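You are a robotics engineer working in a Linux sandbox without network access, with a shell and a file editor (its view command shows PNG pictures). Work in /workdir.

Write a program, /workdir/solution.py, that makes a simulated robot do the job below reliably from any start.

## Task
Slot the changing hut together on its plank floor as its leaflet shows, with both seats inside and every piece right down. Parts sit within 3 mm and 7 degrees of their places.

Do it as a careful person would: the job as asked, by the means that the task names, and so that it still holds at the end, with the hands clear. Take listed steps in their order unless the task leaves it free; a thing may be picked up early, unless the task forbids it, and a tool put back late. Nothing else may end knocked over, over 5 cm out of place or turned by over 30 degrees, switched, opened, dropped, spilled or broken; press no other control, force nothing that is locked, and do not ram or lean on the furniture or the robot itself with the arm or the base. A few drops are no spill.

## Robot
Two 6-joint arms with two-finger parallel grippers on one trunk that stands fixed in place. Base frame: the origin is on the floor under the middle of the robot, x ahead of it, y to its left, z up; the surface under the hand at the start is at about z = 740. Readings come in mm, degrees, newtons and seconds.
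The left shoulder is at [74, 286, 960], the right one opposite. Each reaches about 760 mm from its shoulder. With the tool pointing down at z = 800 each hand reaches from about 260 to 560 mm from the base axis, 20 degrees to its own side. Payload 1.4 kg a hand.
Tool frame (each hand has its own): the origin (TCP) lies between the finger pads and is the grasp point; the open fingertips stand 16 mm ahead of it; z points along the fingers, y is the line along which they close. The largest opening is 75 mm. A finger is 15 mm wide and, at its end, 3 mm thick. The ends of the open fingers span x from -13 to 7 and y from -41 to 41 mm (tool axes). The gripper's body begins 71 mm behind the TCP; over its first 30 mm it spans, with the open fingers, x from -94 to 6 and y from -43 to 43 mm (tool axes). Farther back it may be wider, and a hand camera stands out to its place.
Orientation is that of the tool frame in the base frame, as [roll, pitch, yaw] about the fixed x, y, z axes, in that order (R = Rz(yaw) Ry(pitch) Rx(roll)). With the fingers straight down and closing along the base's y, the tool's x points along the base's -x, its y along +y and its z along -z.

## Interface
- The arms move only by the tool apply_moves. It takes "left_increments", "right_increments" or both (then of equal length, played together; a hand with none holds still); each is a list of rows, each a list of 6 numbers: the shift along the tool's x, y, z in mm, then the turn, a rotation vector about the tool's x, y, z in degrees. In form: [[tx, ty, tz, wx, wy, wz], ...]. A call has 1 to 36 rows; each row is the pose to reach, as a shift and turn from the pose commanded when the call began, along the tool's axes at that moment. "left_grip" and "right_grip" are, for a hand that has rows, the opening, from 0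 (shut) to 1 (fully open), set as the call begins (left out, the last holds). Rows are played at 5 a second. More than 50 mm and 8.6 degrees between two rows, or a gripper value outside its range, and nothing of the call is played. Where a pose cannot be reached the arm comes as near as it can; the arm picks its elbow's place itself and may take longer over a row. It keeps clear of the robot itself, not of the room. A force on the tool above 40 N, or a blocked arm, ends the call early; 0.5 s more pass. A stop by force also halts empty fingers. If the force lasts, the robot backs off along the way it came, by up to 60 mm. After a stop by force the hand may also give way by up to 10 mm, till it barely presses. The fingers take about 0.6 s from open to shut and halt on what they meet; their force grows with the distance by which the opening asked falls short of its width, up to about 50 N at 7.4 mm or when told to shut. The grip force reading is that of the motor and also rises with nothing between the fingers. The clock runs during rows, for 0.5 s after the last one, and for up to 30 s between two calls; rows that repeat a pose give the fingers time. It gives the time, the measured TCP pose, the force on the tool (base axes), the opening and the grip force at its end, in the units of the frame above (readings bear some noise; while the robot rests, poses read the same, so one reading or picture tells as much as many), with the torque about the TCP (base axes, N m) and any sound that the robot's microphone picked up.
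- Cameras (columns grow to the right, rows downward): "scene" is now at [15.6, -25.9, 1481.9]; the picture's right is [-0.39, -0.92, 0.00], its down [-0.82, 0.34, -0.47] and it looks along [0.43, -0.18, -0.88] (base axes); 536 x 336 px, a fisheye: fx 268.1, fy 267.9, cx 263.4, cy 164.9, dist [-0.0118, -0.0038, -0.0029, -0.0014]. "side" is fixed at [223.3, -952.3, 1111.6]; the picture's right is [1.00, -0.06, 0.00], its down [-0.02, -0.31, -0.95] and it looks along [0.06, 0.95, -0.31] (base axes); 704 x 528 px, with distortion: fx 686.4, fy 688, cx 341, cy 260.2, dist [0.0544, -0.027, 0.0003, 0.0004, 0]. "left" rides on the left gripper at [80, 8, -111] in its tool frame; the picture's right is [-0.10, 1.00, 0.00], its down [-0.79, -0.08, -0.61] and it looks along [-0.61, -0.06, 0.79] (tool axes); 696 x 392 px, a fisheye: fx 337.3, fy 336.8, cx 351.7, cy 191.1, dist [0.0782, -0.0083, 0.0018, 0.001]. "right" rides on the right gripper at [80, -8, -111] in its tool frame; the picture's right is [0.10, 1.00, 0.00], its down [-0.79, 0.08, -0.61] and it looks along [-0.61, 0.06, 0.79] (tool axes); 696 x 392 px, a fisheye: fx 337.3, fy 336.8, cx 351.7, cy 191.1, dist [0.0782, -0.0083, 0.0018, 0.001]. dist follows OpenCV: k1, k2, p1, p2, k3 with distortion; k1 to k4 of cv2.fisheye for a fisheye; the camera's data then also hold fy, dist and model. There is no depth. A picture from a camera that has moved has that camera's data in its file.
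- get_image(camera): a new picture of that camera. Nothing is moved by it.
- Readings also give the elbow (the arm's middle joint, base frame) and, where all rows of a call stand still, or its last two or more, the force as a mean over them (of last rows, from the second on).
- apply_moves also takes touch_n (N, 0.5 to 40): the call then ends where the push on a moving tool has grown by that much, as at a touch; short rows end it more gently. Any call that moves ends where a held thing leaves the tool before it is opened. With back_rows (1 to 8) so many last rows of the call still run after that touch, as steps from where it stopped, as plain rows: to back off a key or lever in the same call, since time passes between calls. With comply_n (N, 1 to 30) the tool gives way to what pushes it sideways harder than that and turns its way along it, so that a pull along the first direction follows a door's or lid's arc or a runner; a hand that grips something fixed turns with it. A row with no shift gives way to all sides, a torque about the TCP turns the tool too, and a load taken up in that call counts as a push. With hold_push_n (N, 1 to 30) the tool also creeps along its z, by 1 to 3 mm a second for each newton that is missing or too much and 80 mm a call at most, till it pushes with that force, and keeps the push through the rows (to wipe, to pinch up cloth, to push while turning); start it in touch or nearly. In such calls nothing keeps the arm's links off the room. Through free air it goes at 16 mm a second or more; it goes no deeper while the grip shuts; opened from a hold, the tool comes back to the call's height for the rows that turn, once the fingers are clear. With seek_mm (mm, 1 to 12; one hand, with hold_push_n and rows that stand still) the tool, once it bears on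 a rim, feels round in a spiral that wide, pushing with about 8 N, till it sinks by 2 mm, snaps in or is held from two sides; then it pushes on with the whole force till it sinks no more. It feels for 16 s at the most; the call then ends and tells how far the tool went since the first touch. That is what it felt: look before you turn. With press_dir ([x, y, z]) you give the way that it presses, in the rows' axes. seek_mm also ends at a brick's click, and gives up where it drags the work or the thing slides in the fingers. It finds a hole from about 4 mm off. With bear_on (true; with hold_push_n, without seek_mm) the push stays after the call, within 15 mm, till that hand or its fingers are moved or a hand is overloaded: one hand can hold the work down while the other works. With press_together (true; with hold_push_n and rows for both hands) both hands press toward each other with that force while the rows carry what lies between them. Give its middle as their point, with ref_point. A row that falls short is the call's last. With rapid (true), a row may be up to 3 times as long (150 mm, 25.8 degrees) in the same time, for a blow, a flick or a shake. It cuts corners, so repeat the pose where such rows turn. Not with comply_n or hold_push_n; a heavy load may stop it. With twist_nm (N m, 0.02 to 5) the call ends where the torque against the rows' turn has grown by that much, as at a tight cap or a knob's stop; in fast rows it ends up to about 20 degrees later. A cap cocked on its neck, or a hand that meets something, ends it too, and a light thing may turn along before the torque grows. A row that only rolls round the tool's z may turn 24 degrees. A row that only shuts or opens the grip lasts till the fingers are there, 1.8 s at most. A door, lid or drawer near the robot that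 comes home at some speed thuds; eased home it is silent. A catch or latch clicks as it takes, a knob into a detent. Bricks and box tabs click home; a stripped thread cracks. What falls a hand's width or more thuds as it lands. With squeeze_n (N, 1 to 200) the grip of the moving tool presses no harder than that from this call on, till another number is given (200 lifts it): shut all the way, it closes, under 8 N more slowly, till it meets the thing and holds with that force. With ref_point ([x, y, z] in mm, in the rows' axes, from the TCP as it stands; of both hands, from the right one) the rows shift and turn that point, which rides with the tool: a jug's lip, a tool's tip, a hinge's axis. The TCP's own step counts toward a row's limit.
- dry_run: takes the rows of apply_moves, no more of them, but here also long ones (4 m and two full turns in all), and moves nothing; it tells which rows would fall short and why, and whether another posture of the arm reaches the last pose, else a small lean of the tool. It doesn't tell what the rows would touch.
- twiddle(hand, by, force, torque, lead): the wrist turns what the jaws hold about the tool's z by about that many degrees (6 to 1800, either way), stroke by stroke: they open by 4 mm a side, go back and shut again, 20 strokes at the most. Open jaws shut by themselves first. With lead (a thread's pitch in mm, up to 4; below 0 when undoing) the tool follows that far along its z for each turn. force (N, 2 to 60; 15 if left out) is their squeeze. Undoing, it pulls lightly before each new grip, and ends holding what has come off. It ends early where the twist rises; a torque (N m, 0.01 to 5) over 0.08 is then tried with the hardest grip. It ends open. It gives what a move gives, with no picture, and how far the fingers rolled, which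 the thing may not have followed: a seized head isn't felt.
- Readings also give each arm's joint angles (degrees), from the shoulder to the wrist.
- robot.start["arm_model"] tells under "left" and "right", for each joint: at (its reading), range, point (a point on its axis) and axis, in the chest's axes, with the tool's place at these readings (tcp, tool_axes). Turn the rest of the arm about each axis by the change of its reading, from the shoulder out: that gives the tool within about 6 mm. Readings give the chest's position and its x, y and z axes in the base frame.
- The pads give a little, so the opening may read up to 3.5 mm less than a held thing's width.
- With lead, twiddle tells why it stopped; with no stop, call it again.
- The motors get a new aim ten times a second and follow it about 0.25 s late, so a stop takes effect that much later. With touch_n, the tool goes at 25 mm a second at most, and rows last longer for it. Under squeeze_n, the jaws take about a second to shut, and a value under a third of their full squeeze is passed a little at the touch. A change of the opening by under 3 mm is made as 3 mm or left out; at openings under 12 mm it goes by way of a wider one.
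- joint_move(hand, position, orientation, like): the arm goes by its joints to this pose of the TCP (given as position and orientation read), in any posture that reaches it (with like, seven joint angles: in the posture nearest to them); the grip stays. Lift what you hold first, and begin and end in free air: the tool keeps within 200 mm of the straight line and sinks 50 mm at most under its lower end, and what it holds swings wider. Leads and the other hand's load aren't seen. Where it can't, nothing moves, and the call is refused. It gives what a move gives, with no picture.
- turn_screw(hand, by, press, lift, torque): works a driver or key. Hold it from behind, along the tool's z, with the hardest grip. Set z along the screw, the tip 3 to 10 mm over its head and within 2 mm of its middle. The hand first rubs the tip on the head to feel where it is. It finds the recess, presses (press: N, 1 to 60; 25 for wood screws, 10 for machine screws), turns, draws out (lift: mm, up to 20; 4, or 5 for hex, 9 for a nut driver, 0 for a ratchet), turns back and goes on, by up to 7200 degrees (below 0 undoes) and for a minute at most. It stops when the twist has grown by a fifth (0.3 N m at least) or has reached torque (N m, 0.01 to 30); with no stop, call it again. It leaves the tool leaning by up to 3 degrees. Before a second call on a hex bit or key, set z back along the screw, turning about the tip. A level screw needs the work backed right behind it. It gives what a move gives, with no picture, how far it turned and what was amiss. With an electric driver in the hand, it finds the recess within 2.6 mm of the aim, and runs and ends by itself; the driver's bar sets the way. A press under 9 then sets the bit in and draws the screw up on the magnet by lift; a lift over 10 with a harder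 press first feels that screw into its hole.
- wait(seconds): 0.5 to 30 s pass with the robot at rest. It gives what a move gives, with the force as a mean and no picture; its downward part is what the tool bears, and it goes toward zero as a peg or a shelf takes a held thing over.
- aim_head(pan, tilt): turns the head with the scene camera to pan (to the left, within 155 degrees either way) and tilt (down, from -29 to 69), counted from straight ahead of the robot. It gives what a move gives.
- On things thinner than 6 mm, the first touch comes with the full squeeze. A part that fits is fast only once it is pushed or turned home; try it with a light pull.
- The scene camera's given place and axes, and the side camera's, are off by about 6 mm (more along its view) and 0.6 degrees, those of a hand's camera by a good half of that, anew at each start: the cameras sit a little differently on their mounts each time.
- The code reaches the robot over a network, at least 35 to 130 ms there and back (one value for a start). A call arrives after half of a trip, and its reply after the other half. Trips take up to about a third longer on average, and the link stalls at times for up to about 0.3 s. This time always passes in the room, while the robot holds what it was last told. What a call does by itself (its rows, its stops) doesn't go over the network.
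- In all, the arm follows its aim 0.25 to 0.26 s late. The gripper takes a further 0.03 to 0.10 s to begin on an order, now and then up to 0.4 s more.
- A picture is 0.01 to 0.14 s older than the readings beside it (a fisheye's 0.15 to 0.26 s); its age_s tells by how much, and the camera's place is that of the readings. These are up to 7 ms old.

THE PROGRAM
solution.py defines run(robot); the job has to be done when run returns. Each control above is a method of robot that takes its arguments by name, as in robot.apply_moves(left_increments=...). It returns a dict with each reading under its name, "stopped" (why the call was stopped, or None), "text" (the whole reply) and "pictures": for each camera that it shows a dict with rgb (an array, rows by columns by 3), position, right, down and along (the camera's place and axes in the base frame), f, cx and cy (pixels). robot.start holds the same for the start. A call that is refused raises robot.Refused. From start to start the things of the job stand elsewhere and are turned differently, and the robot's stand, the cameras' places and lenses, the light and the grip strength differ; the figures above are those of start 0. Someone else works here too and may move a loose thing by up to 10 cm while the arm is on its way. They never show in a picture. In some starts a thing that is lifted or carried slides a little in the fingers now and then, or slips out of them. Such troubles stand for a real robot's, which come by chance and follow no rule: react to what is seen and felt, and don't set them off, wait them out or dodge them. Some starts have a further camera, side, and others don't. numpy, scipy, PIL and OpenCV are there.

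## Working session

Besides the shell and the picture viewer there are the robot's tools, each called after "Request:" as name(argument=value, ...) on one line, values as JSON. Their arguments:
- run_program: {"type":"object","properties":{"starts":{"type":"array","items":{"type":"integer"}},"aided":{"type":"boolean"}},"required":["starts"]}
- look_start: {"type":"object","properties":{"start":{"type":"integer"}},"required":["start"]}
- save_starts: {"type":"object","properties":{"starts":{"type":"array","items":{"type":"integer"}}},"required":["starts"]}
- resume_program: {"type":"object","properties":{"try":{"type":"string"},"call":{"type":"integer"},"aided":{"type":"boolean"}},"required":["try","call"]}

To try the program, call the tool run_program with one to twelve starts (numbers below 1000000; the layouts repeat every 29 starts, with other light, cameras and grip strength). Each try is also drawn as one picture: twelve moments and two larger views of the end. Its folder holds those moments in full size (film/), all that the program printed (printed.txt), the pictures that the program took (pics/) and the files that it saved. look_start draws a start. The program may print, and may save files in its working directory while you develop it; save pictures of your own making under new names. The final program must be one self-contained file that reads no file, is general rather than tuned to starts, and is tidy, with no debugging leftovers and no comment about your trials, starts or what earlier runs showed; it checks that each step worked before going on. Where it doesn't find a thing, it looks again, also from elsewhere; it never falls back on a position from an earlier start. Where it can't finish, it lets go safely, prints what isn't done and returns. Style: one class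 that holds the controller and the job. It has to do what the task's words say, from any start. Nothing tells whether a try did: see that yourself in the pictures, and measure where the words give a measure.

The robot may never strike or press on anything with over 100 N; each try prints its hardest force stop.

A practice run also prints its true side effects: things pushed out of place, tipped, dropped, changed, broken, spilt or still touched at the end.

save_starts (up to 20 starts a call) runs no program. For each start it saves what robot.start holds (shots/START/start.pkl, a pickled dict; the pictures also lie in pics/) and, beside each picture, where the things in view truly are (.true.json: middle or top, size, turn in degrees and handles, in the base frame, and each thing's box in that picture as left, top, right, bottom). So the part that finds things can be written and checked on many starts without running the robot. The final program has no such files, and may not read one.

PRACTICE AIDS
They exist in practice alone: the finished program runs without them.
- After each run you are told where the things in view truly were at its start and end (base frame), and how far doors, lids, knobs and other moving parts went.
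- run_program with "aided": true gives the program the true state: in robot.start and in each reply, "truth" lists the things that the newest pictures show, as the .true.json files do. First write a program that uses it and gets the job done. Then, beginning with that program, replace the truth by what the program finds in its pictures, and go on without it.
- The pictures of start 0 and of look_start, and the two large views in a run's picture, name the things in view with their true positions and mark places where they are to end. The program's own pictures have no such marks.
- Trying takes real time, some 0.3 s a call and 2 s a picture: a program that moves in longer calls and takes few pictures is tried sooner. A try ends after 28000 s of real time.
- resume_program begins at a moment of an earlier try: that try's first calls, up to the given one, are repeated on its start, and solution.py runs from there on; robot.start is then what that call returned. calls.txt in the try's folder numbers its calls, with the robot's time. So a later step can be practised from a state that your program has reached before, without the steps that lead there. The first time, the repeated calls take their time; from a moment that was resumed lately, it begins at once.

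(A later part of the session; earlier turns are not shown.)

Request:
run_program(starts=[68,75,61,62,64,70,72,78,88,66])

```text
start 68: the program ran to its end; ended at 1634 s after 666 calls; force stops 0; side effects: none; picture: runs/029_start68/film.png
truly, at the start (base frame, mm): cabin seat middle [292.0, -330.0, 760.0], turned 178.0 degrees; cabin seat middle [284.0, -507.0, 749.0], turned 157.0 degrees; striped gable middle [520.0, 40.0, 809.0], turned 0.0 degrees; striped gable middle [520.0, 90.0, 809.0], turned 0.0 degrees; striped gable middle [520.0, 140.0, 809.0], turned 0.0 degrees; plain cabin wall middle [575.0, -375.0, 787.0], turned -90.0 degrees; doorway wall middle [528.0, -375.0, 787.0], turned -90.0 degrees; pink cabin door middle [405.0, 40.0, 783.0], turned 0.0 degrees; purple cabin door middle [405.0, 90.0, 783.0], turned 0.0 degrees; picket fence middle [325.0, 50.0, 772.0], turned -90.0 degrees; picket fence middle [325.0, 140.0, 772.0], turned -90.0 degrees; cabin roof middle [422.0, -375.0, 776.0], turned -90.0 degrees; pennant flag middle [405.0, 175.0, 779.0], turned 90.0 degrees; plank floor middle [460.0, -130.0, 754.0], turned -90.0 degrees; hut work board middle [440.0, -130.0, 750.0], turned -90.0 degrees; changing hut leaflet middle [765.0, -191.0, 873.0], turned -93.0 degrees
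truly, at the end (base frame, mm): cabin seat middle [511.0, -95.0, 765.0], turned 90.0 degrees; cabin seat middle [511.0, -164.0, 765.0], turned 90.0 degrees; striped gable middle [491.0, -199.0, 811.0], turned 0.0 degrees; striped gable middle [491.0, -129.0, 811.0], turned 0.0 degrees; striped gable middle [491.0, -59.0, 811.0], turned 0.0 degrees; plain cabin wall middle [531.0, -129.0, 800.0], turned -90.0 degrees; doorway wall middle [451.0, -129.0, 800.0], turned -90.0 degrees; pink cabin door middle [430.0, -77.0, 785.0], turned 0.0 degrees; purple cabin door middle [430.0, -183.0, 785.0], turned 1.0 degrees; picket fence middle [378.0, -202.0, 774.0], turned -90.0 degrees; picket fence middle [378.0, -57.0, 774.0], turned -90.0 degrees; cabin roof middle [491.0, -128.0, 858.0], turned -90.0 degrees; pennant flag middle [491.0, -142.0, 906.0], turned -89.0 degrees
The flag: it does not sit right.
The hut is built.

start 75: the program ran to its end; ended at 1139 s after 430 calls; force stops 0; side effects: none; picture: runs/029_start75/film.png
truly, at the start (base frame, mm): cabin seat middle [209.0, -211.0, 760.0], turned 146.0 degrees; cabin seat middle [224.0, -415.0, 760.0], turned 0.0 degrees; striped gable middle [420.0, 90.0, 809.0], turned 0.0 degrees; striped gable middle [420.0, 140.0, 809.0], turned 0.0 degrees; striped gable middle [420.0, 190.0, 809.0], turned 0.0 degrees; plain cabin wall middle [475.0, -325.0, 787.0], turned -90.0 degrees; doorway wall middle [428.0, -325.0, 787.0], turned -90.0 degrees; pink cabin door middle [305.0, 90.0, 783.0], turned 0.0 degrees; purple cabin door middle [305.0, 140.0, 783.0], turned 0.0 degrees; picket fence middle [225.0, 100.0, 772.0], turned -90.0 degrees; picket fence middle [225.0, 190.0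, 772.0], turned -90.0 degrees; cabin roof middle [322.0, -325.0, 776.0], turned -90.0 degrees; pennant flag middle [305.0, 225.0, 779.0], turned 90.0 degrees; plank floor middle [360.0, -80.0, 754.0], turned -90.0 degrees; hut work board middle [340.0, -80.0, 750.0], turned -90.0 degrees; changing hut leaflet middle [647.0, 18.0, 873.0], turned -97.0 degrees
truly, at the end (base frame, mm): cabin seat middle [410.0, -45.0, 765.0], turned -90.0 degrees; cabin seat middle [410.0, -115.0, 765.0], turned -91.0 degrees; striped gable middle [390.0, -149.0, 811.0], turned 0.0 degrees; striped gable middle [390.0, -79.0, 811.0], turned 0.0 degrees; striped gable middle [391.0, -10.0, 811.0], turned -1.0 degrees; plain cabin wall middle [430.0, -80.0, 800.0], turned -90.0 degrees; doorway wall middle [350.0, -79.0, 800.0], turned -90.0 degrees; pink cabin door middle [330.0, -27.0, 785.0], turned 0.0 degrees; purple cabin door middle [329.0, -132.0, 785.0], turned 0.0 degrees; picket fence middle [277.0, -152.0, 774.0], turned -90.0 degrees; picket fence middle [278.0, -8.0, 774.0], turned -90.0 degrees; cabin roof middle [390.0, -79.0, 858.0], turned -90.0 degrees; pennant flag middle [392.0, -94.0, 905.0], turned -86.0 degrees; tower staircase middle [475.0, -600.0, 775.0], turned -90.0 degrees; slide tower middle [475.0, -680.0, 781.0], turned -90.0 degrees; striped lifebuoy middle [425.0, -745.0, 746.0], turned -90.0 degrees
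The flag: it does not sit right.
The hut is built.

start 61: the program ran to its end; ended at 1350 s after 498 calls; force stops 0; side effects: none; picture: runs/029_start61/film.png
truly, at the start (base frame, mm): cabin seat middle [336.0, -223.0, 760.0], turned -64.0 degrees; cabin seat middle [343.0, -365.0, 760.0], turned 106.0 degrees; striped gable middle [570.0, 140.0, 809.0], turned 0.0 degrees; striped gable middle [570.0, 190.0, 809.0], turned 0.0 degrees; striped gable middle [570.0, 240.0, 809.0], turned 0.0 degrees; plain cabin wall middle [625.0, -275.0, 787.0], turned -90.0 degrees; doorway wall middle [578.0, -275.0, 787.0], turned -90.0 degrees; pink cabin door middle [455.0, 140.0, 783.0], turned 0.0 degrees; purple cabin door middle [455.0, 190.0, 783.0], turned 0.0 degrees; picket fence middle [375.0, 150.0, 772.0], turned -90.0 degrees; picket fence middle [375.0, 240.0, 772.0], turned -90.0 degrees; cabin roof middle [472.0, -275.0, 776.0], turned -90.0 degrees; pennant flag middle [455.0, 275.0, 779.0], turned 90.0 degrees; plank floor middle [510.0, -30.0, 754.0], turned -90.0 degrees; hut work board middle [490.0, -30.0, 750.0], turned -90.0 degrees
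truly, at the end (base frame, mm): cabin seat middle [531.0, -71.0, 765.0], turned -94.0 degrees; cabin seat middle [536.0, -1.0, 765.0], turned -94.0 degrees; striped gable middle [508.0, -104.0, 811.0], turned -4.0 degrees; striped gable middle [513.0, -34.0, 811.0], turned -4.0 degrees; striped gable middle [518.0, 36.0, 811.0], turned -4.0 degrees; plain cabin wall middle [553.0, -38.0, 800.0], turned -94.0 degrees; doorway wall middle [473.0, -31.0, 800.0], turned -94.0 degrees; pink cabin door middle [456.0, 22.0, 785.0], turned -5.0 degrees; purple cabin door middle [449.0, -84.0, 785.0], turned -4.0 degrees; picket fence middle [396.0, -99.0, 774.0], turned -94.0 degrees; picket fence middle [406.0, 44.0, 774.0], turned -94.0 degrees; cabin roof middle [513.0, -32.0, 858.0], turned -94.0 degrees; pennant flag middle [513.0, -47.0, 905.0], turned -90.0 degrees; tower staircase middle [625.0, -550.0, 775.0], turned -90.0 degrees
The hut is built.

start 62: the program ran to its end; ended at 2220 s after 930 calls; force stops 0; side effects: none; picture: runs/029_start62/film.png
truly, at the start (base frame, mm): cabin seat middle [190.0, -244.0, 760.0], turned 71.0 degrees; cabin seat middle [192.0, -341.0, 760.0], turned 103.0 degrees; striped gable middle [420.0, 90.0, 809.0], turned 0.0 degrees; striped gable middle [420.0, 140.0, 809.0], turned 0.0 degrees; striped gable middle [420.0, 190.0, 809.0], turned 0.0 degrees; plain cabin wall middle [475.0, -325.0, 787.0], turned -90.0 degrees; doorway wall middle [428.0, -325.0, 787.0], turned -90.0 degrees; pink cabin door middle [305.0, 90.0, 783.0], turned 0.0 degrees; purple cabin door middle [305.0, 140.0, 783.0], turned 0.0 degrees; picket fence middle [225.0, 100.0, 772.0], turned -90.0 degrees; picket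 fence middle [225.0, 190.0, 772.0], turned -90.0 degrees; cabin roof middle [331.0, -340.0, 776.0], turned -94.0 degrees; pennant flag middle [305.0, 225.0, 779.0], turned 90.0 degrees; plank floor middle [360.0, -80.0, 754.0], turned -90.0 degrees; hut work board middle [340.0, -80.0, 750.0], turned -90.0 degrees; changing hut leaflet middle [635.0, -192.0, 873.0], turned -96.0 degrees
truly, at the end (base frame, mm): cabin seat middle [413.0, -113.0, 765.0], turned 90.0 degrees; cabin seat middle [413.0, -43.0, 765.0], turned 90.0 degrees; striped gable middle [393.0, -147.0, 811.0], turned 0.0 degrees; striped gable middle [393.0, -78.0, 811.0], turned 0.0 degrees; striped gable middle [393.0, -7.0, 811.0], turned 0.0 degrees; plain cabin wall middle [433.0, -78.0, 800.0], turned -90.0 degrees; doorway wall middle [353.0, -78.0, 800.0], turned -90.0 degrees; pink cabin door middle [332.0, -25.0, 785.0], turned 0.0 degrees; purple cabin door middle [332.0, -131.0, 785.0], turned 0.0 degrees; picket fence middle [280.0, -150.0, 774.0], turned -90.0 degrees; picket fence middle [280.0, -6.0, 774.0], turned -90.0 degrees; cabin roof middle [393.0, -78.0, 858.0], turned -90.0 degrees; pennant flag middle [245.0, -82.0, 753.0], turned 114.0 degrees; tower staircase middle [475.0, -600.0, 775.0], turned -90.0 degrees; slide tower middle [475.0, -680.0, 781.0], turned -90.0 degrees; striped lifebuoy middle [425.0, -745.0, 746.0], turned -90.0 degrees
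The flag: it does not sit right.
The flag: it does not slip in.
The roof: the flag is not to be seen.
The flag: the fingers missed it.
The flag: it is no longer where it was seen.
The flag: the fingers missed it.
FAILED flag
Not in place: flag.

start 64: the program ran to its end; ended at 1410 s after 562 calls; force stops 0; side effects: none; picture: runs/029_start64/film.png
truly, at the start (base frame, mm): cabin seat middle [212.0, -70.0, 760.0], turned 52.0 degrees; cabin seat middle [203.0, -140.0, 760.0], turned -94.0 degrees; striped gable middle [420.0, 190.0, 809.0], turned 0.0 degrees; striped gable middle [420.0, 240.0, 809.0], turned 0.0 degrees; striped gable middle [420.0, 290.0, 809.0], turned 0.0 degrees; plain cabin wall middle [475.0, -225.0, 787.0], turned -90.0 degrees; doorway wall middle [428.0, -225.0, 787.0], turned -90.0 degrees; pink cabin door middle [305.0, 190.0, 783.0], turned 0.0 degrees; purple cabin door middle [305.0, 240.0, 783.0], turned 0.0 degrees; picket fence middle [225.0, 200.0, 772.0], turned -90.0 degrees; picket fence middle [225.0, 290.0, 772.0], turned -90.0 degrees; cabin roof middle [247.0, -283.0, 776.0], turned -92.0 degrees; pennant flag middle [305.0, 325.0, 779.0], turned 90.0 degrees; plank floor middle [360.0, 20.0, 754.0], turned -90.0 degrees; hut work board middle [340.0, 20.0, 750.0], turned -90.0 degrees; changing hut leaflet middle [683.0, -51.0, 873.0], turned -102.0 degrees
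truly, at the end (base frame, mm): cabin seat middle [410.0, 55.0, 765.0], turned 90.0 degrees; cabin seat middle [411.0, -15.0, 765.0], turned -90.0 degrees; striped gable middle [391.0, -50.0, 811.0], turned 0.0 degrees; striped gable middle [391.0, 20.0, 811.0], turned 0.0 degrees; striped gable middle [390.0, 90.0, 811.0], turned 0.0 degrees; plain cabin wall middle [430.0, 21.0, 800.0], turned -90.0 degrees; doorway wall middle [351.0, 20.0, 800.0], turned -90.0 degrees; pink cabin door middle [330.0, 73.0, 785.0], turned 0.0 degrees; purple cabin door middle [330.0, -33.0, 785.0], turned 0.0 degrees; picket fence middle [278.0, -52.0, 774.0], turned -90.0 degrees; picket fence middle [277.0, 92.0, 774.0], turned -90.0 degrees; cabin roof middle [391.0, 20.0, 858.0], turned 90.0 degrees; pennant flag middle [391.0, 5.0, 905.0], turned -90.0 degrees; tower staircase middle [475.0, -500.0, 775.0], turned -90.0 degrees; slide tower middle [475.0, -580.0, 781.0], turned -90.0 degrees; striped lifebuoy middle [425.0, -645.0, 746.0], turned -90.0 degrees
The seat: it is no longer where it was seen.
The flag: it does not sit right.
The hut is built.

start 70: the program ran to its end; ended at 1238 s after 476 calls; force stops 0; side effects: none; picture: runs/029_start70/film.png
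truly, at the start (base frame, mm): cabin seat middle [311.0, -274.0, 760.0], turned 98.0 degrees; cabin seat middle [316.0, -347.0, 760.0], turned -156.0 degrees; striped gable middle [520.0, 140.0, 809.0], turned 0.0 degrees; striped gable middle [520.0, 190.0, 809.0], turned 0.0 degrees; striped gable middle [520.0, 240.0, 809.0], turned 0.0 degrees; plain cabin wall middle [575.0, -275.0, 787.0], turned -90.0 degrees; doorway wall middle [528.0, -275.0, 787.0], turned -90.0 degrees; pink cabin door middle [405.0, 140.0, 783.0], turned 0.0 degrees; purple cabin door middle [405.0, 190.0, 783.0], turned 0.0 degrees; picket fence middle [325.0, 150.0, 772.0], turned -90.0 degrees; picket fence middle [325.0, 240.0, 772.0], turned -90.0 degrees; cabin roof middle [422.0, -275.0, 776.0], turned -90.0 degrees; pennant flag middle [405.0, 275.0, 779.0], turned 90.0 degrees; plank floor middle [460.0, -30.0, 754.0], turned -90.0 degrees; hut work board middle [440.0, -30.0, 750.0], turned -90.0 degrees
truly, at the end (base frame, mm): cabin seat middle [510.0, 4.0, 765.0], turned -90.0 degrees; cabin seat middle [510.0, -66.0, 765.0], turned 90.0 degrees; striped gable middle [491.0, -101.0, 811.0], turned 0.0 degrees; striped gable middle [490.0, -31.0, 811.0], turned 0.0 degrees; striped gable middle [490.0, 39.0, 811.0], turned 0.0 degrees; plain cabin wall middle [530.0, -31.0, 800.0], turned -90.0 degrees; doorway wall middle [450.0, -31.0, 800.0], turned -90.0 degrees; pink cabin door middle [429.0, 21.0, 785.0], turned 0.0 degrees; purple cabin door middle [430.0, -87.0, 785.0], turned 0.0 degrees; picket fence middle [378.0, -104.0, 774.0], turned -90.0 degrees; picket fence middle [377.0, 40.0, 774.0], turned -90.0 degrees; cabin roof middle [490.0, -30.0, 858.0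], turned -90.0 degrees; pennant flag middle [490.0, -46.0, 905.0], turned -91.0 degrees; tower staircase middle [575.0, -550.0, 775.0], turned -90.0 degrees; slide tower middle [575.0, -630.0, 781.0], turned -90.0 degrees
The purple door: it does not sit right.
The flag: the roof has moved.
The hut is built.

start 72: the program ran to its end; ended at 1568 s after 589 calls; force stops 0; side effects: none; picture: runs/029_start72/film.png
truly, at the start (base frame, mm): cabin seat middle [324.0, -97.0, 760.0], turned -84.0 degrees; cabin seat middle [298.0, -286.0, 760.0], turned 143.0 degrees; striped gable middle [520.0, 240.0, 809.0], turned 0.0 degrees; striped gable middle [520.0, 290.0, 809.0], turned 0.0 degrees; striped gable middle [520.0, 340.0, 809.0], turned 0.0 degrees; plain cabin wall middle [575.0, -175.0, 787.0], turned -90.0 degrees; doorway wall middle [528.0, -175.0, 787.0], turned -90.0 degrees; pink cabin door middle [405.0, 240.0, 783.0], turned 0.0 degrees; purple cabin door middle [405.0, 290.0, 783.0], turned 0.0 degrees; picket fence middle [325.0, 250.0, 772.0], turned -90.0 degrees; picket fence middle [325.0, 340.0, 772.0], turned -90.0 degrees; cabin roof middle [422.0, -175.0, 776.0], turned -90.0 degrees; pennant flag middle [405.0, 375.0, 779.0], turned 90.0 degrees; plank floor middle [460.0, 70.0, 754.0], turned -90.0 degrees; hut work board middle [440.0, 70.0, 750.0], turned -90.0 degrees
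truly, at the end (base frame, mm): cabin seat middle [511.0, 104.0, 765.0], turned 90.0 degrees; cabin seat middle [512.0, 34.0, 765.0], turned 91.0 degrees; striped gable middle [492.0, -2.0, 811.0], turned 0.0 degrees; striped gable middle [492.0, 68.0, 811.0], turned 0.0 degrees; striped gable middle [492.0, 138.0, 811.0], turned 0.0 degrees; plain cabin wall middle [532.0, 68.0, 800.0], turned -90.0 degrees; doorway wall middle [452.0, 68.0, 800.0], turned -90.0 degrees; pink cabin door middle [431.0, 122.0, 785.0], turned -1.0 degrees; purple cabin door middle [431.0, 16.0, 785.0], turned 0.0 degrees; picket fence middle [379.0, -4.0, 774.0], turned -90.0 degrees; picket fence middle [379.0, 141.0, 774.0], turned -90.0 degrees; cabin roof middle [492.0, 67.0, 858.0], turned -90.0 degrees; pennant flag middle [490.0, 52.0, 905.0], turned -94.0 degrees; tower staircase middle [575.0, -450.0, 775.0], turned -90.0 degrees; slide tower middle [575.0, -530.0, 781.0], turned -90.0 degrees; striped lifebuoy middle [525.0, -595.0, 746.0], turned -90.0 degrees
The roof: the right arm has no clear way.
The flag: it does not sit right.
The hut is built.

start 78: the program ran to its end; ended at 1265 s after 477 calls; force stops 0; side effects: none; picture: runs/029_start78/film.png
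truly, at the start (base frame, mm): cabin seat middle [311.0, -287.0, 760.0], turned 20.0 degrees; cabin seat middle [316.0, -386.0, 760.0], turned -58.0 degrees; striped gable middle [520.0, 90.0, 809.0], turned 0.0 degrees; striped gable middle [520.0, 140.0, 809.0], turned 0.0 degrees; striped gable middle [520.0, 190.0, 809.0], turned 0.0 degrees; plain cabin wall middle [575.0, -325.0, 787.0], turned -90.0 degrees; doorway wall middle [528.0, -325.0, 787.0], turned -90.0 degrees; pink cabin door middle [405.0, 90.0, 783.0], turned 0.0 degrees; purple cabin door middle [405.0, 140.0, 783.0], turned 0.0 degrees; picket fence middle [325.0, 100.0, 772.0], turned -90.0 degrees; picket fence middle [325.0, 190.0, 772.0], turned -90.0 degrees; cabin roof middle [422.0, -325.0, 776.0], turned -90.0 degrees; pennant flag middle [405.0, 225.0, 779.0], turned 90.0 degrees; plank floor middle [460.0, -80.0, 754.0], turned -90.0 degrees; hut work board middle [440.0, -80.0, 750.0], turned -90.0 degrees; changing hut leaflet middle [736.0, -82.0, 873.0], turned -94.0 degrees
truly, at the end (base frame, mm): cabin seat middle [510.0, -45.0, 765.0], turned -90.0 degrees; cabin seat middle [510.0, -115.0, 765.0], turned -90.0 degrees; striped gable middle [491.0, -151.0, 811.0], turned 0.0 degrees; striped gable middle [491.0, -81.0, 811.0], turned 0.0 degrees; striped gable middle [490.0, -11.0, 811.0], turned 0.0 degrees; plain cabin wall middle [530.0, -81.0, 800.0], turned -90.0 degrees; doorway wall middle [451.0, -80.0, 800.0], turned -90.0 degrees; pink cabin door middle [430.0, -27.0, 785.0], turned 0.0 degrees; purple cabin door middle [430.0, -133.0, 785.0], turned 0.0 degrees; picket fence middle [378.0, -152.0, 774.0], turned -90.0 degrees; picket fence middle [378.0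, -7.0, 774.0], turned -90.0 degrees; cabin roof middle [491.0, -83.0, 858.0], turned -90.0 degrees; pennant flag middle [490.0, -98.0, 905.0], turned -90.0 degrees; tower staircase middle [575.0, -600.0, 775.0], turned -90.0 degrees
The hut is built.

start 88: the program ran to its end; ended at 1728 s after 618 calls; force stops 0; side effects: none; picture: runs/029_start88/film.png
truly, at the start (base frame, mm): cabin seat middle [359.0, -307.0, 760.0], turned 157.0 degrees; cabin seat middle [334.0, -439.0, 760.0], turned -97.0 degrees; striped gable middle [570.0, 90.0, 809.0], turned 0.0 degrees; striped gable middle [570.0, 140.0, 809.0], turned 0.0 degrees; striped gable middle [570.0, 190.0, 809.0], turned 0.0 degrees; plain cabin wall middle [625.0, -325.0, 787.0], turned -90.0 degrees; doorway wall middle [578.0, -325.0, 787.0], turned -90.0 degrees; pink cabin door middle [455.0, 90.0, 783.0], turned 0.0 degrees; purple cabin door middle [455.0, 140.0, 783.0], turned 0.0 degrees; picket fence middle [375.0, 100.0, 772.0], turned -90.0 degrees; picket fence middle [375.0, 190.0, 772.0], turned -90.0 degrees; cabin roof middle [483.0, -439.0, 776.0], turned -86.0 degrees; pennant flag middle [455.0, 225.0, 779.0], turned 90.0 degrees; plank floor middle [510.0, -80.0, 754.0], turned -90.0 degrees; hut work board middle [490.0, -80.0, 750.0], turned -90.0 degrees
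truly, at the end (base frame, mm): cabin seat middle [537.0, -52.0, 765.0], turned 86.0 degrees; cabin seat middle [532.0, -122.0, 765.0], turned 87.0 degrees; striped gable middle [509.0, -155.0, 811.0], turned -4.0 degrees; striped gable middle [514.0, -85.0, 811.0], turned -4.0 degrees; striped gable middle [518.0, -15.0, 811.0], turned -4.0 degrees; plain cabin wall middle [554.0, -88.0, 800.0], turned -94.0 degrees; doorway wall middle [474.0, -83.0, 800.0], turned -94.0 degrees; pink cabin door middle [457.0, -29.0, 785.0], turned -4.0 degrees; purple cabin door middle [450.0, -135.0, 785.0], turned -4.0 degrees; picket fence middle [397.0, -150.0, 774.0], turned -94.0 degrees; picket fence middle [406.0, -6.0, 774.0], turned -94.0 degrees; cabin roof middle [514.0, -84.0, 858.0], turned 86.0 degrees; pennant flag middle [511.0, -99.0, 905.0], turned -98.0 degrees
The plain wall: it is no longer where it was seen.
The plain wall: it does not sit right.
The plain wall: the fingers missed it.
The flag: the roof has moved.
The hut is built.

start 66: the program ran to its end; ended at 1497 s after 533 calls; force stops 0; side effects: none; picture: runs/029_start66/film.png
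truly, at the start (base frame, mm): cabin seat middle [223.0, -181.0, 760.0], turned 177.0 degrees; cabin seat middle [216.0, -314.0, 749.0], turned -14.0 degrees; striped gable middle [420.0, 240.0, 809.0], turned 0.0 degrees; striped gable middle [420.0, 290.0, 809.0], turned 0.0 degrees; striped gable middle [420.0, 340.0, 809.0], turned 0.0 degrees; plain cabin wall middle [475.0, -175.0, 787.0], turned -90.0 degrees; doorway wall middle [428.0, -175.0, 787.0], turned -90.0 degrees; pink cabin door middle [305.0, 240.0, 783.0], turned 0.0 degrees; purple cabin door middle [305.0, 290.0, 783.0], turned 0.0 degrees; picket fence middle [225.0, 250.0, 772.0], turned -90.0 degrees; picket fence middle [225.0, 340.0, 772.0], turned -90.0 degrees; cabin roof middle [322.0, -175.0, 776.0], turned -90.0 degrees; pennant flag middle [305.0, 375.0, 779.0], turned 90.0 degrees; plank floor middle [360.0, 70.0, 754.0], turned -90.0 degrees; hut work board middle [340.0, 70.0, 750.0], turned -90.0 degrees; changing hut leaflet middle [678.0, 13.0, 873.0], turned -78.0 degrees
truly, at the end (base frame, mm): cabin seat middle [410.0, 105.0, 765.0], turned 91.0 degrees; cabin seat middle [216.0, -314.0, 749.0], turned -14.0 degrees; striped gable middle [390.0, 0.0, 811.0], turned 0.0 degrees; striped gable middle [390.0, 70.0, 811.0], turned 0.0 degrees; striped gable middle [391.0, 140.0, 811.0], turned 0.0 degrees; plain cabin wall middle [430.0, 71.0, 800.0], turned -90.0 degrees; doorway wall middle [351.0, 71.0, 800.0], turned -90.0 degrees; pink cabin door middle [330.0, 123.0, 785.0], turned 0.0 degrees; purple cabin door middle [330.0, 17.0, 785.0], turned 0.0 degrees; picket fence middle [278.0, -2.0, 774.0], turned -90.0 degrees; picket fence middle [278.0, 143.0,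 774.0], turned -90.0 degrees; cabin roof middle [390.0, 71.0, 858.0], turned -90.0 degrees; pennant flag middle [391.0, 56.0, 906.0], turned -86.0 degrees; tower staircase middle [475.0, -450.0, 775.0], turned -90.0 degrees; slide tower middle [475.0, -530.0, 781.0], turned -90.0 degrees; striped lifebuoy middle [425.0, -595.0, 746.0], turned -90.0 degrees
The seat: the right arm stopped short (out of reach).
The seat: something is in the fingers' way.
The seat: the right arm stopped short (out of reach).
FAILED seat
The flag: it does not sit right.
Not in place: seat.
```

```bash
cd /workdir; ls; ls dev dev/src; wc -l dev/src/*; ls runs | tail -15
```

```text
__pycache__
dev
pics
runs
shots
solution.py
start0
dev:
base0.py
build.sh
camlib.py
chain.py
e1.py
e10.py
e11.py
e12.py
e13.py
e14.py
e2.py
e3.py
e4.py
e5.py
e6.py
e7.py
e8.py
e9.py
ends.py
final.py
fl.py
joints.py
mock.py
mockall.sh
osc.py
plot.py
reach.py
rf.py
seats.py
sheet.py
src
src_v1
src_v2
src_v3
src_v4
src_v5
src_v6
src_v7
src_v8
sub.py
sum.py
t.sh
tab.py
tr.sh
trace.py
vis.py
watch.py

dev/src:
00_head.py
05_kit.py
07_pieces.py
10_job.py
15_arms.py
17_plan.py
20_vision.py
25_seeing.py
90_run.py
  116 dev/src/00_head.py
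  209 dev/src/05_kit.py
   81 dev/src/07_pieces.py
  361 dev/src/10_job.py
  217 dev/src/15_arms.py
  238 dev/src/17_plan.py
  244 dev/src/20_vision.py
  236 dev/src/25_seeing.py
    3 dev/src/90_run.py
 1705 total
027_start68
027_start71
027_start75
028_start52
028_start68
029_start61
029_start62
029_start64
029_start66
029_start68
029_start70
029_start72
029_start75
029_start78
029_start88
```

```bash
cd /workdir; cat dev/src/00_head.py dev/src/05_kit.py
```

```text
"""Slots the changing hut together on its plank floor.

The program carries a drawing of the kit. It renders that drawing for a camera
and fits the edges to the picture, which gives the true place of the hand and of
each piece. Lengths are in mm and angles in degrees. Poses are 4 x 4 matrices in
the work board's frame (origin in the middle of the plank floor's top as it lies at
first, x to its back, z up) unless they are called readings, which are in the
robot's base frame.
"""
from contextlib import contextmanager, suppress
from itertools import product
from types import SimpleNamespace as Record

import cv2
import numpy as np
from scipy.spatial import ConvexHull
from scipy.spatial.distance import cdist
from scipy.spatial.transform import Rotation

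inv = np.linalg.inv
norm = np.linalg.norm

JOINTS = [0, 1, 3, 4, 5, 6]                         # the readings that belong to real joints
FRICTION = np.array([.45, .33, .9, .75, .8, .74])   # how far each joint trails its command
DRAG = np.array([0, .115, 0, .3, 0, 0])             # and how much further for each unit of its load
NEUTRAL = np.array([20., 20, 95, 60, 90, 0])
PARKED = np.array([-35., -15, 105, 65, 90, 0])
SAME = np.eye(4)
LIFT = 28                                           # how far a piece is lifted before it is carried
EASY_REACH = 575                                    # how far ahead a hand can hold a wall without leaning
Trouble = RuntimeError                              # a step did not work, and has to be tried again


# ------------------------------------------------------------------- poses

def frame(at=(0, 0, 0), turn=(0, 0, 0)):
    """The pose with this origin and this rotation vector."""
    pose = np.eye(4)
    pose[:3, :3] = cv2.Rodrigues(np.radians(np.asarray(turn, float)))[0]
    pose[:3, 3] = at
    return pose


def six(pose):
    """A pose as its origin and rotation vector."""
    return np.concatenate([pose[:3, 3], np.degrees(cv2.Rodrigues(pose[:3, :3])[0][:, 0])])


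def difference(pose, other):
    """The shift and turn that lead from one pose to the other, along the board's axes."""
    step = six(other @ inv(pose))
    step[:3] = other[:3, 3] - pose[:3, 3]
    return step


def displaced(pose, step):
    """The pose after a shift and turn along the board's axes."""
    return frame(pose[:3, 3] + step[:3], step[3:]) @ frame(-pose[:3, 3]) @ pose


def nudged(pose, step):
    """The pose after a shift and turn along its own axes."""
    return pose @ frame(step[:3], step[3:])


def raised(pose, height):
    return frame((0, 0, height)) @ pose


def withdrawn(tool):
    return tool @ frame((0, 0, -60))


def apply(pose, points):
    return np.asarray(points) @ pose[:3, :3].T + pose[:3, 3]


def flat(x, y, z, yaw=0):
    return frame((x, y, z), (0, 0, yaw))


def between(path, marks, places):
    """The rows of a path, which lie at these marks, interpolated at other places."""
    return np.stack([np.interp(places, marks, column) for column in np.transpose(path)], 1)


def cross(a, b):
    return a[..., [1, 2, 0]] * b[..., [2, 0, 1]] - a[..., [2, 0, 1]] * b[..., [1, 2, 0]]


def twists(axes, points, at):
    """The shift and turn at a place for one degree about each axis, as columns."""
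    return np.vstack([np.radians(cross(axes, at - points)).T, axes.T])


def hand_pose(at, yaw=0, pitch=0, roll=0):
    """A tool pointing down, then rolled, pitched forward and yawed."""
    return frame(at, (0, 0, yaw)) @ frame(turn=(0, -pitch, 0)) @ frame(turn=(roll, 0, 0)) @ frame(turn=(0, 180, 0))


def project(lens, points):
    """Pixels of points that are given in a fisheye camera's frame."""
    radius = np.hypot(points[..., 0], points[..., 1]) + 1e-9
    angle = np.arctan2(radius, points[..., 2])
    scale = angle * np.polyval(lens.poly, np.minimum(angle, 1.4) ** 2) / radius
    return points[..., :2] * scale[..., None] * lens.focal + lens.centre


def unproject(lens, pixels):
    """Rays with z = 1 through pixels of a fisheye camera."""
    plane = (np.asarray(pixels, float) - lens.centre) / lens.focal
    radius = norm(plane, axis=-1) + 1e-9
    angles = np.linspace(0, 1.4, 3000)
    angle = np.interp(radius, angles * np.polyval(lens.poly, angles ** 2), angles)
    return np.concatenate([plane * (np.tan(angle) / radius)[..., None], np.ones_like(radius)[..., None]], -1)


# ------------------------------------------------------------------ shapes

WOOD, PLANK, SEAM, TABLE = (210, 170, 110), (215, 180, 115), (165, 130, 80), (205, 160, 105)
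GREY, CREAM, WHITE, BLACK = (190, 193, 188), (220, 208, 182), (228, 222, 215), (42, 42, 42)
TEAL, YELLOW, NAVY, GREEN = (45, 145, 128), (245, 180, 30), (28, 38, 50), (45, 110, 40)
PINK, PURPLE, RED, ORANGE = (215, 95, 135), (130, 70, 170), (195, 38, 32), (240, 115, 40)
SLOT_WALL, SLOT_BED, DOWEL = (60, 42, 22), (110, 88, 55), (180, 130, 80)
PALETTE = [WOOD, TABLE, GREY, CREAM, BLACK, TEAL, YELLOW, GREEN, PINK, PURPLE, RED, ORANGE]

GROUND = [(-900, 900, -1200, 1200, -90, -22, TABLE), (-180, 140, -360, 360, -22, -16, GREY),
          (-150, 120, 145, 335, -16, -2, WOOD), (55, 128, -340, -150, -16, -2, WOOD)]
BEAM = (-80, 161, -435, 435, 790, 860)              # the robot's shoulder beam, shoulders and mast, in its base frame
TRUNK = [BEAM, (20, 105, 255, 345, 860, 1000), (20, 105, -345, -255, 860, 1000), (-120, 15, -75, 75, 860, 1600)]


def face(corners, colour, outward):
    """A convex face. With no colour it is an opening in what was drawn before."""
    corners = np.array(corners, float)
    normal = np.cross(corners, np.roll(corners, -1, 0)).sum(0)
    if norm(normal) < 1e-6:
        return []
    if normal @ outward < 0:
        corners, normal = corners[::-1], -normal
    return [(corners, normal / norm(normal), colour)]


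def tube(ring, other, colour, sign=1):
    """The faces between two convex rings; with sign -1 they are seen from inside."""
    ring, other = np.array(ring, float), np.array(other, float)
    middle = (ring.mean(0) + other.mean(0)) / 2
    quads = [np.array([ring[i - 1], ring[i], other[i], other[i - 1]]) for i in range(len(ring))]
    return [f for quad in quads for f in face(quad, colour, sign * (quad.mean(0) - middle))]


def solid(ring, other, colour):
    along = np.mean(other, 0) - np.mean(ring, 0)
    return tube(ring, other, colour) + face(ring, colour, -along) + face(other, colour, along)


def oblong(x0, x1, y0, y1, z):
    return [(x0, y0, z), (x1, y0, z), (x1, y1, z), (x0, y1, z)]


def box(x0, x1, y0, y1, z0, z1, colour):
    return solid(oblong(x0, x1, y0, y1, z0), oblong(x0, x1, y0, y1, z1), colour)


def circle(x, y, z, radius, count=16):
    return [(x + radius * np.cos(a), y + radius * np.sin(a), z) for a in np.arange(count) * 2 * np.pi / count]


def pit(mouth, throat, depth):
    """A blind hole whose mouth narrows to its throat."""
    bed = np.array(throat) * (1, 1, 0) + (0, 0, mouth[0][2] - depth)
    return (face(mouth, None, (0, 0, 1)) + tube(mouth, throat, WOOD, -1) + tube(throat, bed, SLOT_WALL, -1)
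            + face(bed, SLOT_BED, (0, 0, 1)))


def slot(x, y, z, size_x, size_y, lead=1.2, depth=11):
    a, b = size_x / 2, size_y / 2
    return pit(oblong(x - a - lead, x + a + lead, y - b - lead, y + b + lead, z),
               oblong(x - a, x + a, y - b, y + b, z - 2), depth)


def round_hole(x, y, z, radius, depth):
    return pit(circle(x, y, z, radius + 1.2), circle(x, y, z - 2, radius), depth)


def plate(bottom, top, colours, rim, stripe=1000):
    """A 3 mm plate in the x-z plane, from the right halves of its lower and upper outline."""
    bottom, top = (np.array([(-x, z) for x, z in half[::-1]] + half, float) for half in (bottom, top))
    cuts = [x for x in (np.arange(-9, 9) + .5) * stripe if abs(x) < top[-1, 0]]
    cuts = np.unique(np.round(np.r_[bottom[:, 0], top[:, 0], cuts], 3))
    faces = []
    for a, b in zip(cuts, cuts[1:]):
        corners = [(x, np.interp(x + inward, *line.T)) for x, inward, line in
                   ((a, 1e-4, bottom), (b, -1e-4, bottom), (b, -1e-4, top), (a, 1e-4, top))]
        colour = colours[round((a + b) / 2 / stripe) % len(colours)]
        for side in (-1, 1):
            faces += face([(x, 1.5 * side, z) for x, z in corners], colour, (0, side, 0))
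    outline = np.vstack([bottom, top[::-1]])
    for (x0, z0), (x1, z1) in zip(outline, np.roll(outline, -1, 0)):
        faces += face([(x0, -1.5, z0), (x1, -1.5, z1), (x1, 1.5, z1), (x0, 1.5, z0)], rim, (z1 - z0, 0, x0 - x1))
    return faces


def painted(corners, colour, layer):
    """A patch of paint on both sides of a plate; corners are (x, z, ...)."""
    return [f for side in (-1, 1)
            for f in face([(c[0], side * (1.5 + .02 * layer), c[1]) for c in corners], colour, (0, side, 0))]


def porthole(z, radius, ring):
    return painted(circle(0, z, 0, ring), CREAM, 1) + painted(circle(0, z, 0, radius), NAVY, 2)


def tab(half, width):
    return [(half - 2, -10), (half, -7), (half, 0), (width, 0)]


def gable_faces():
    top = [(0, 108), (36, 83.1), (38.2, 72), (38.2, 38), (41.8, 38), (41.8, 72), (44, 77.5), (52, 72)]
    return plate(tab(25, 52), top, (CREAM, TEAL), CREAM, 10.4) + porthole(70, 8.2, 11)


def wall_faces(colours, doorway):
    notch = [(-4.5, 0), (-1.9, 7), (-1.9, 38), (1.9, 38), (1.9, 7), (4.5, 0)]
    bottom = notch[3:] + doorway + [(70 + x, z) for x, z in notch] + [(83, 0)]
    return plate(bottom, [(83, 76)], colours, CREAM, 10.4)


def door_faces(colour):
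    return (plate(tab(11, 16), [(16, 56)], (colour,), CREAM) + porthole(42, 6, 8)
            + painted(oblong(-12, 12, 4, 25.5, 0), CREAM, 1) + painted(oblong(-11.2, 11.2, 4.8, 24.7, 0), colour, 2))


def fence_faces():
    top = [(x + dx, z) for x in (0, 12, 24) for dx, z in ((-4, 19), (-4, 28), (0, 34), (4, 28), (4, 19))]
    return plate(tab(18, 28), top[2:-1], (CREAM,), CREAM)


def seat_faces():
    return box(-18, 18, -8, 8, 0, 24, WOOD) + box(-23, 23, -10, 10, 24, 28, ORANGE)


def roof_faces():
    faces = box(-75, 75, -7, 7, 45, 61, WHITE) + round_hole(0, 0, 61, 3.3, 14)
    for side in (-1, 1):
        section = [(0, 42.5), (side * 61.3, 0), (side * 63, 2.5), (0, 46.1)]
        faces += solid([(-88, y, z) for y, z in section], [(88, y, z) for y, z in section], RED)
        end = [(0, 42.5), (-26, 24.5), (26, 24.5)]
        faces += solid([(side * 73, y, z) for y, z in end], [(side * 76, y, z) for y, z in end], RED)
    return faces


def flag_faces():
    pennant = [[(x, y, z) for x, z in ((3, 44), (30, 53), (3, 62))] for y in (-.5, .5)]
    return (solid(circle(0, 0, 0, 3, 10), circle(0, 0, 62, 3, 10), DOWEL) + tube(*pennant, CREAM)
            + face(pennant[0], GREEN, (0, -1, 0)) + face(pennant[1], GREEN, (0, 1, 0)))


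def floor_faces():
    faces = box(-95, 95, -110, 110, -16, 0, PLANK)
    for x in range(-84, 85, 12):
        faces += face(oblong(x - .3, x + .3, -110, 110, .02), SEAM, (0, 0, 1))
    for side in (-1, 1):
        faces += (slot(30, 70 * side, 0, 50.6, 3.6) + slot(-31, 53 * side, 0, 22.6, 3.6)
                  + slot(-83, 72 * side, 0, 3.6, 36.6) + slot(50, 35 * side, 0, 16.6, 36.6))
    return faces + slot(30, 0, 0, 50.6, 3.6)


def board_faces():
    """The work board with its two racks."""
    slots = ([(60, y, 50.6, 3.6) for y in (170, 220, 270)] + [(-55, y, 22.6, 3.6) for y in (170, 220)]
             + [(-135, y, 3.6, 36.6) for y in (180, 270)] + [(x, -245, 3.6, 167) for x in (68, 115)])
    return ([f for *extent, colour in GROUND[1:] for f in box(*extent, colour)]
            + [f for x, y, *size in slots for f in slot(x, y, -2, *size)] + round_hole(-55, 290, -2, 3.3, 11))


def finger_faces(side):
    """One finger in the tool's frame, with its pad at y = 0."""
    sections = [(16, -6, 0, 3), (8, -14, 0, 3.8), (-14, -36, 1.5, 8.5), (-47, -90, 5, 23), (-61, -94, 4, 24.5)]
    rings = [oblong(back, 6, side * inner, side * outer, z) for z, back, inner, outer in sections]
    return [f for a, b in zip(rings, rings[1:]) for f in solid(a, b, BLACK)]


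def palm_blocks():
    """The gripper's body, the wrist and the hand camera in the tool's frame."""
    return [box(-94, 6, -52, 52, -90, -61, BLACK), box(-74, -14, -30, 30, -205, -90, BLACK),
            box(-14, 76, -10, 10, -128, -120, BLACK), box(74, 104, -22, 22, -138, -104, BLACK)]


def hull(points):
    """The planes of the convex hull of points."""
    return np.unique(ConvexHull(np.reshape(points, (-1, 3))).equations.round(4), axis=0)


def block(x0, x1, y0, y1, z0, z1):
    return hull(list(product((x0, x1), (y0, y1), (z0, z1))))


def skin(faces, spacing):
    """Points all over the faces."""
    points = []
    for corners, _, _ in faces:
        for triangle in (corners[[0, i - 1, i]] for i in range(2, len(corners))):
            count = int(2 * np.ptp(triangle, axis=0).max() / spacing) + 1
            a, b = np.tril_indices(count + 1)
            points.append(np.stack([count - a, a - b, b], 1) @ triangle / count)
    points = np.vstack(points)
    points = points[np.argsort(-norm(points - points.mean(0), axis=1))]
    return points[np.unique(np.floor(points / spacing), axis=0, return_index=True)[1]]


def shape(faces):
    """Faces packed for drawing."""
    rims = [(c[:, None] + (np.roll(c, -1, 0) - c)[:, None] * np.arange(4)[:, None] / 4).reshape(-1, 3)
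            for c, _, _ in faces]
    return Record(rims=np.vstack(rims), starts=np.cumsum([0] + [len(r) for r in rims]),
                  normals=np.array([n for _, n, _ in faces]), opening=[c is None for _, _, c in faces],
                  colours=np.array([c or BLACK for _, _, c in faces], float), planes=hull(np.vstack(rims)))


def body(mesh, pose, weight=0., masks=False):
    """A thing in the drawing. Its edges count with weight; one that masks hides the edges near its outline."""
    return Record(shape=mesh, pose=pose, weight=weight, masks=masks, score=0, count=0)
```

```bash
cd /workdir; cat dev/src/07_pieces.py
```

```text
# ------------------------------------------------------------------ pieces

def grips_at(spots, width, best_pitch):
    """Ways to hold a piece across its y at these (x, z, cost), from either end and at many pitches."""
    return [Record(pose=hand_pose((x, 0, z), yaw, pitch), width=width, cost=cost + abs(pitch - best_pitch) / 15)
            for (x, z, cost), yaw, pitch in product(spots, (0, 180), range(-30, 71, 5))]


def seat_grips():
    """A seat is held across its top or, which also serves for a tipped one, by the ends of its top."""
    lengthwise = [Record(pose=hand_pose((0, 0, 26), yaw, pitch) @ frame((0, 0, -back)), width=46,
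                         cost=1 + back / 6 + min(abs(pitch - 10), 45) / 15)
                  for yaw, pitch, back in product((90, -90), range(-115, 116, 5), (6, 11, 15))
                  if back < 15 or abs(pitch) > 55]
    return grips_at([(0, 34, 0), (-14, 34, 1), (14, 34, 1)], 20, 10) + lengthwise


def piece(name, faces, colour, start, goals=(), grips=(), guides=(), **more):
    """A piece of the kit, with the poses in which it is in its place (goals).

    Each of its guides is something that it has to slip into or over: the heights over its place at which it meets
    it and is through, and how far to feel for it along x and y.
    """
    part = body(shape(faces), start)
    vars(part).update(dict(
        name=name, colour=colour, goals=goals, grips=grips, guides=guides, skin=skin(faces, 6), troubles=[],
        seen=start is not None,
        loose=start is None,    # no slot holds it
        lies=[],                # the ways it may rest when loose
        stops=[],               # places where it may wait for the other hand or for a new grip, the better kinds first
        host=None,              # the piece whose top it goes into
        trust=.2,               # the weight of its edges when a hand's place is found
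        away=0,                 # how far in front of its place it is held first
        give=1.5,               # how far it may be tilted as it goes in
        swivel=.4,              # how far it may be turned out of the plane of the pads
        play=False,             # its place does not centre it
        repeat=0,               # how far apart its stripes look the same
        slack=(2.6, 2.6, 4.5, 7.5),     # how far off its place it may end along x and y, how far turned, and leaning
        leeway=0), **more)      # how far the planning eases its limits for it
    part.feet = part.skin[part.skin[:, 2] < part.skin[:, 2].min() + 1]
    return part


def leaflet_steps():
    """The pieces in the order of the leaflet, with their places in the racks and in the hut."""
    floor = piece("plank floor", floor_faces(), PLANK, SAME, trust=1)
    floor_slot = [(10, 5, 1.5, 3.5)]
    tipped = [frame((0, 0, 8), (turn, 0, 0)) for turn in (85, -85)]
    leaning = [frame((0, 0, abs(lean) / 7), (lean, 0, 0)) for lean in (0, 12, -12)]
    spots = list(product([(-45, 0, 0), (-135, -60, -16), (-135, 60, -16)], range(0, 360, 30)))
    seats = [piece("seat", seat_faces(), ORANGE, None, [flat(50, y, -11, yaw) for yaw in (90, -90)], seat_grips(),
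                   [(11, 7.5, 3, 3)], lies=[SAME] + tipped, swivel=2.5,
                   stops=[[flat(*at, yaw) @ lie for lie in lies for at, yaw in spots] for lies in (leaning, tipped)])
             for y in (35, -35)]
    gables = [piece("gable", gable_faces(), TEAL, flat(60, 220 + 50 * i, -2), [flat(30, 70 * i, 0)],
                    grips_at([(0, 90, 0), (15, 80, 1), (-15, 80, 1)], 3, 10), floor_slot,
                    stops=[[flat(30, 70 * j, 0) for j in range(i + 1, 2)]]) for i in (-1, 0, 1)]
    along = [(x, z, abs(x) / 25 + (z - 66) / 6) for x in range(-70, 71, 10) for z in (66, 73, 80)]
    walls = [piece(name, wall_faces(colours, doorway), colours[1], flat(rack, -245, -13, 90), [flat(x, 0, 0, 90)],
                   grips_at(along, 3, 10), [(83, 68, 0, 3.5), (38, 30, 12, 0)], give=6, repeat=20.8)
             for name, colours, doorway, rack, x in (
                 ("plain wall", (CREAM, TEAL), [], 115, 70),
                 ("doorway wall", (WHITE, YELLOW), [(19, 0), (19, 58), (51, 58), (51, 0)], 68, -10))]
    corner = [(0, 46, 0), (-7, 48, .3), (-11, 52, .8), (-12, 57, 1.5), (-16, 55, 2.5)]
    doors = [piece(name, door_faces(colour), colour, flat(-55, rack, -2), [flat(-31, y, 0)], grips_at(corner, 3, 20),
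                   floor_slot, away=15, slack=(2.6, 2.6, 4.5, 4.5), stops=[[flat(60, 220, -3), flat(60, 170, -3)]])
             for name, colour, rack, y in (("purple door", PURPLE, 220, -53), ("pink door", PINK, 170, 53))]
    fences = [piece("fence", fence_faces(), CREAM, flat(-135, rack, -2, 90), [flat(-83, y, 0, 90)],
                    grips_at([(0, 24, 0)], 3, 10), floor_slot, stops=[[flat(-83, -y, 0, 90)]] * (y < 0))
              for rack, y in ((180, -72), (270, 72))]
    roof = piece("roof", roof_faces(), RED, None, [flat(30, .7, 65.5, yaw) for yaw in (90, -90)],
                 grips_at([(x, 61.5, abs(x) / 20) for x in range(-60, 61, 20)], 14, 10), [(19, 11, 6, 0)],
                 lies=[SAME], trust=1, give=3, play=True, slack=(2.9, 2, 4.5, 7.5))
    droop = frame(turn=(0, 2, 0))       # half as far as the flag leans toward its pennant when it is let go
    racked, *turned = [flat(-55, 290, -13, yaw) @ droop for yaw in (90, -90, -45, 0)]
    flag = piece("flag", flag_faces(), GREEN, racked @ droop, [flat(30, 0, 114, -90) @ droop],
                 grips_at([(0, 38, 0), (0, 48, 1)], 6, 25), [(13, 8, 0, 0)],
                 stops=[turned], host=roof, play=True, slack=(2.6, 2.6, 3.2, 7.5))
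    return [floor] + seats + gables + walls + doors + fences + [roof, flag]
```

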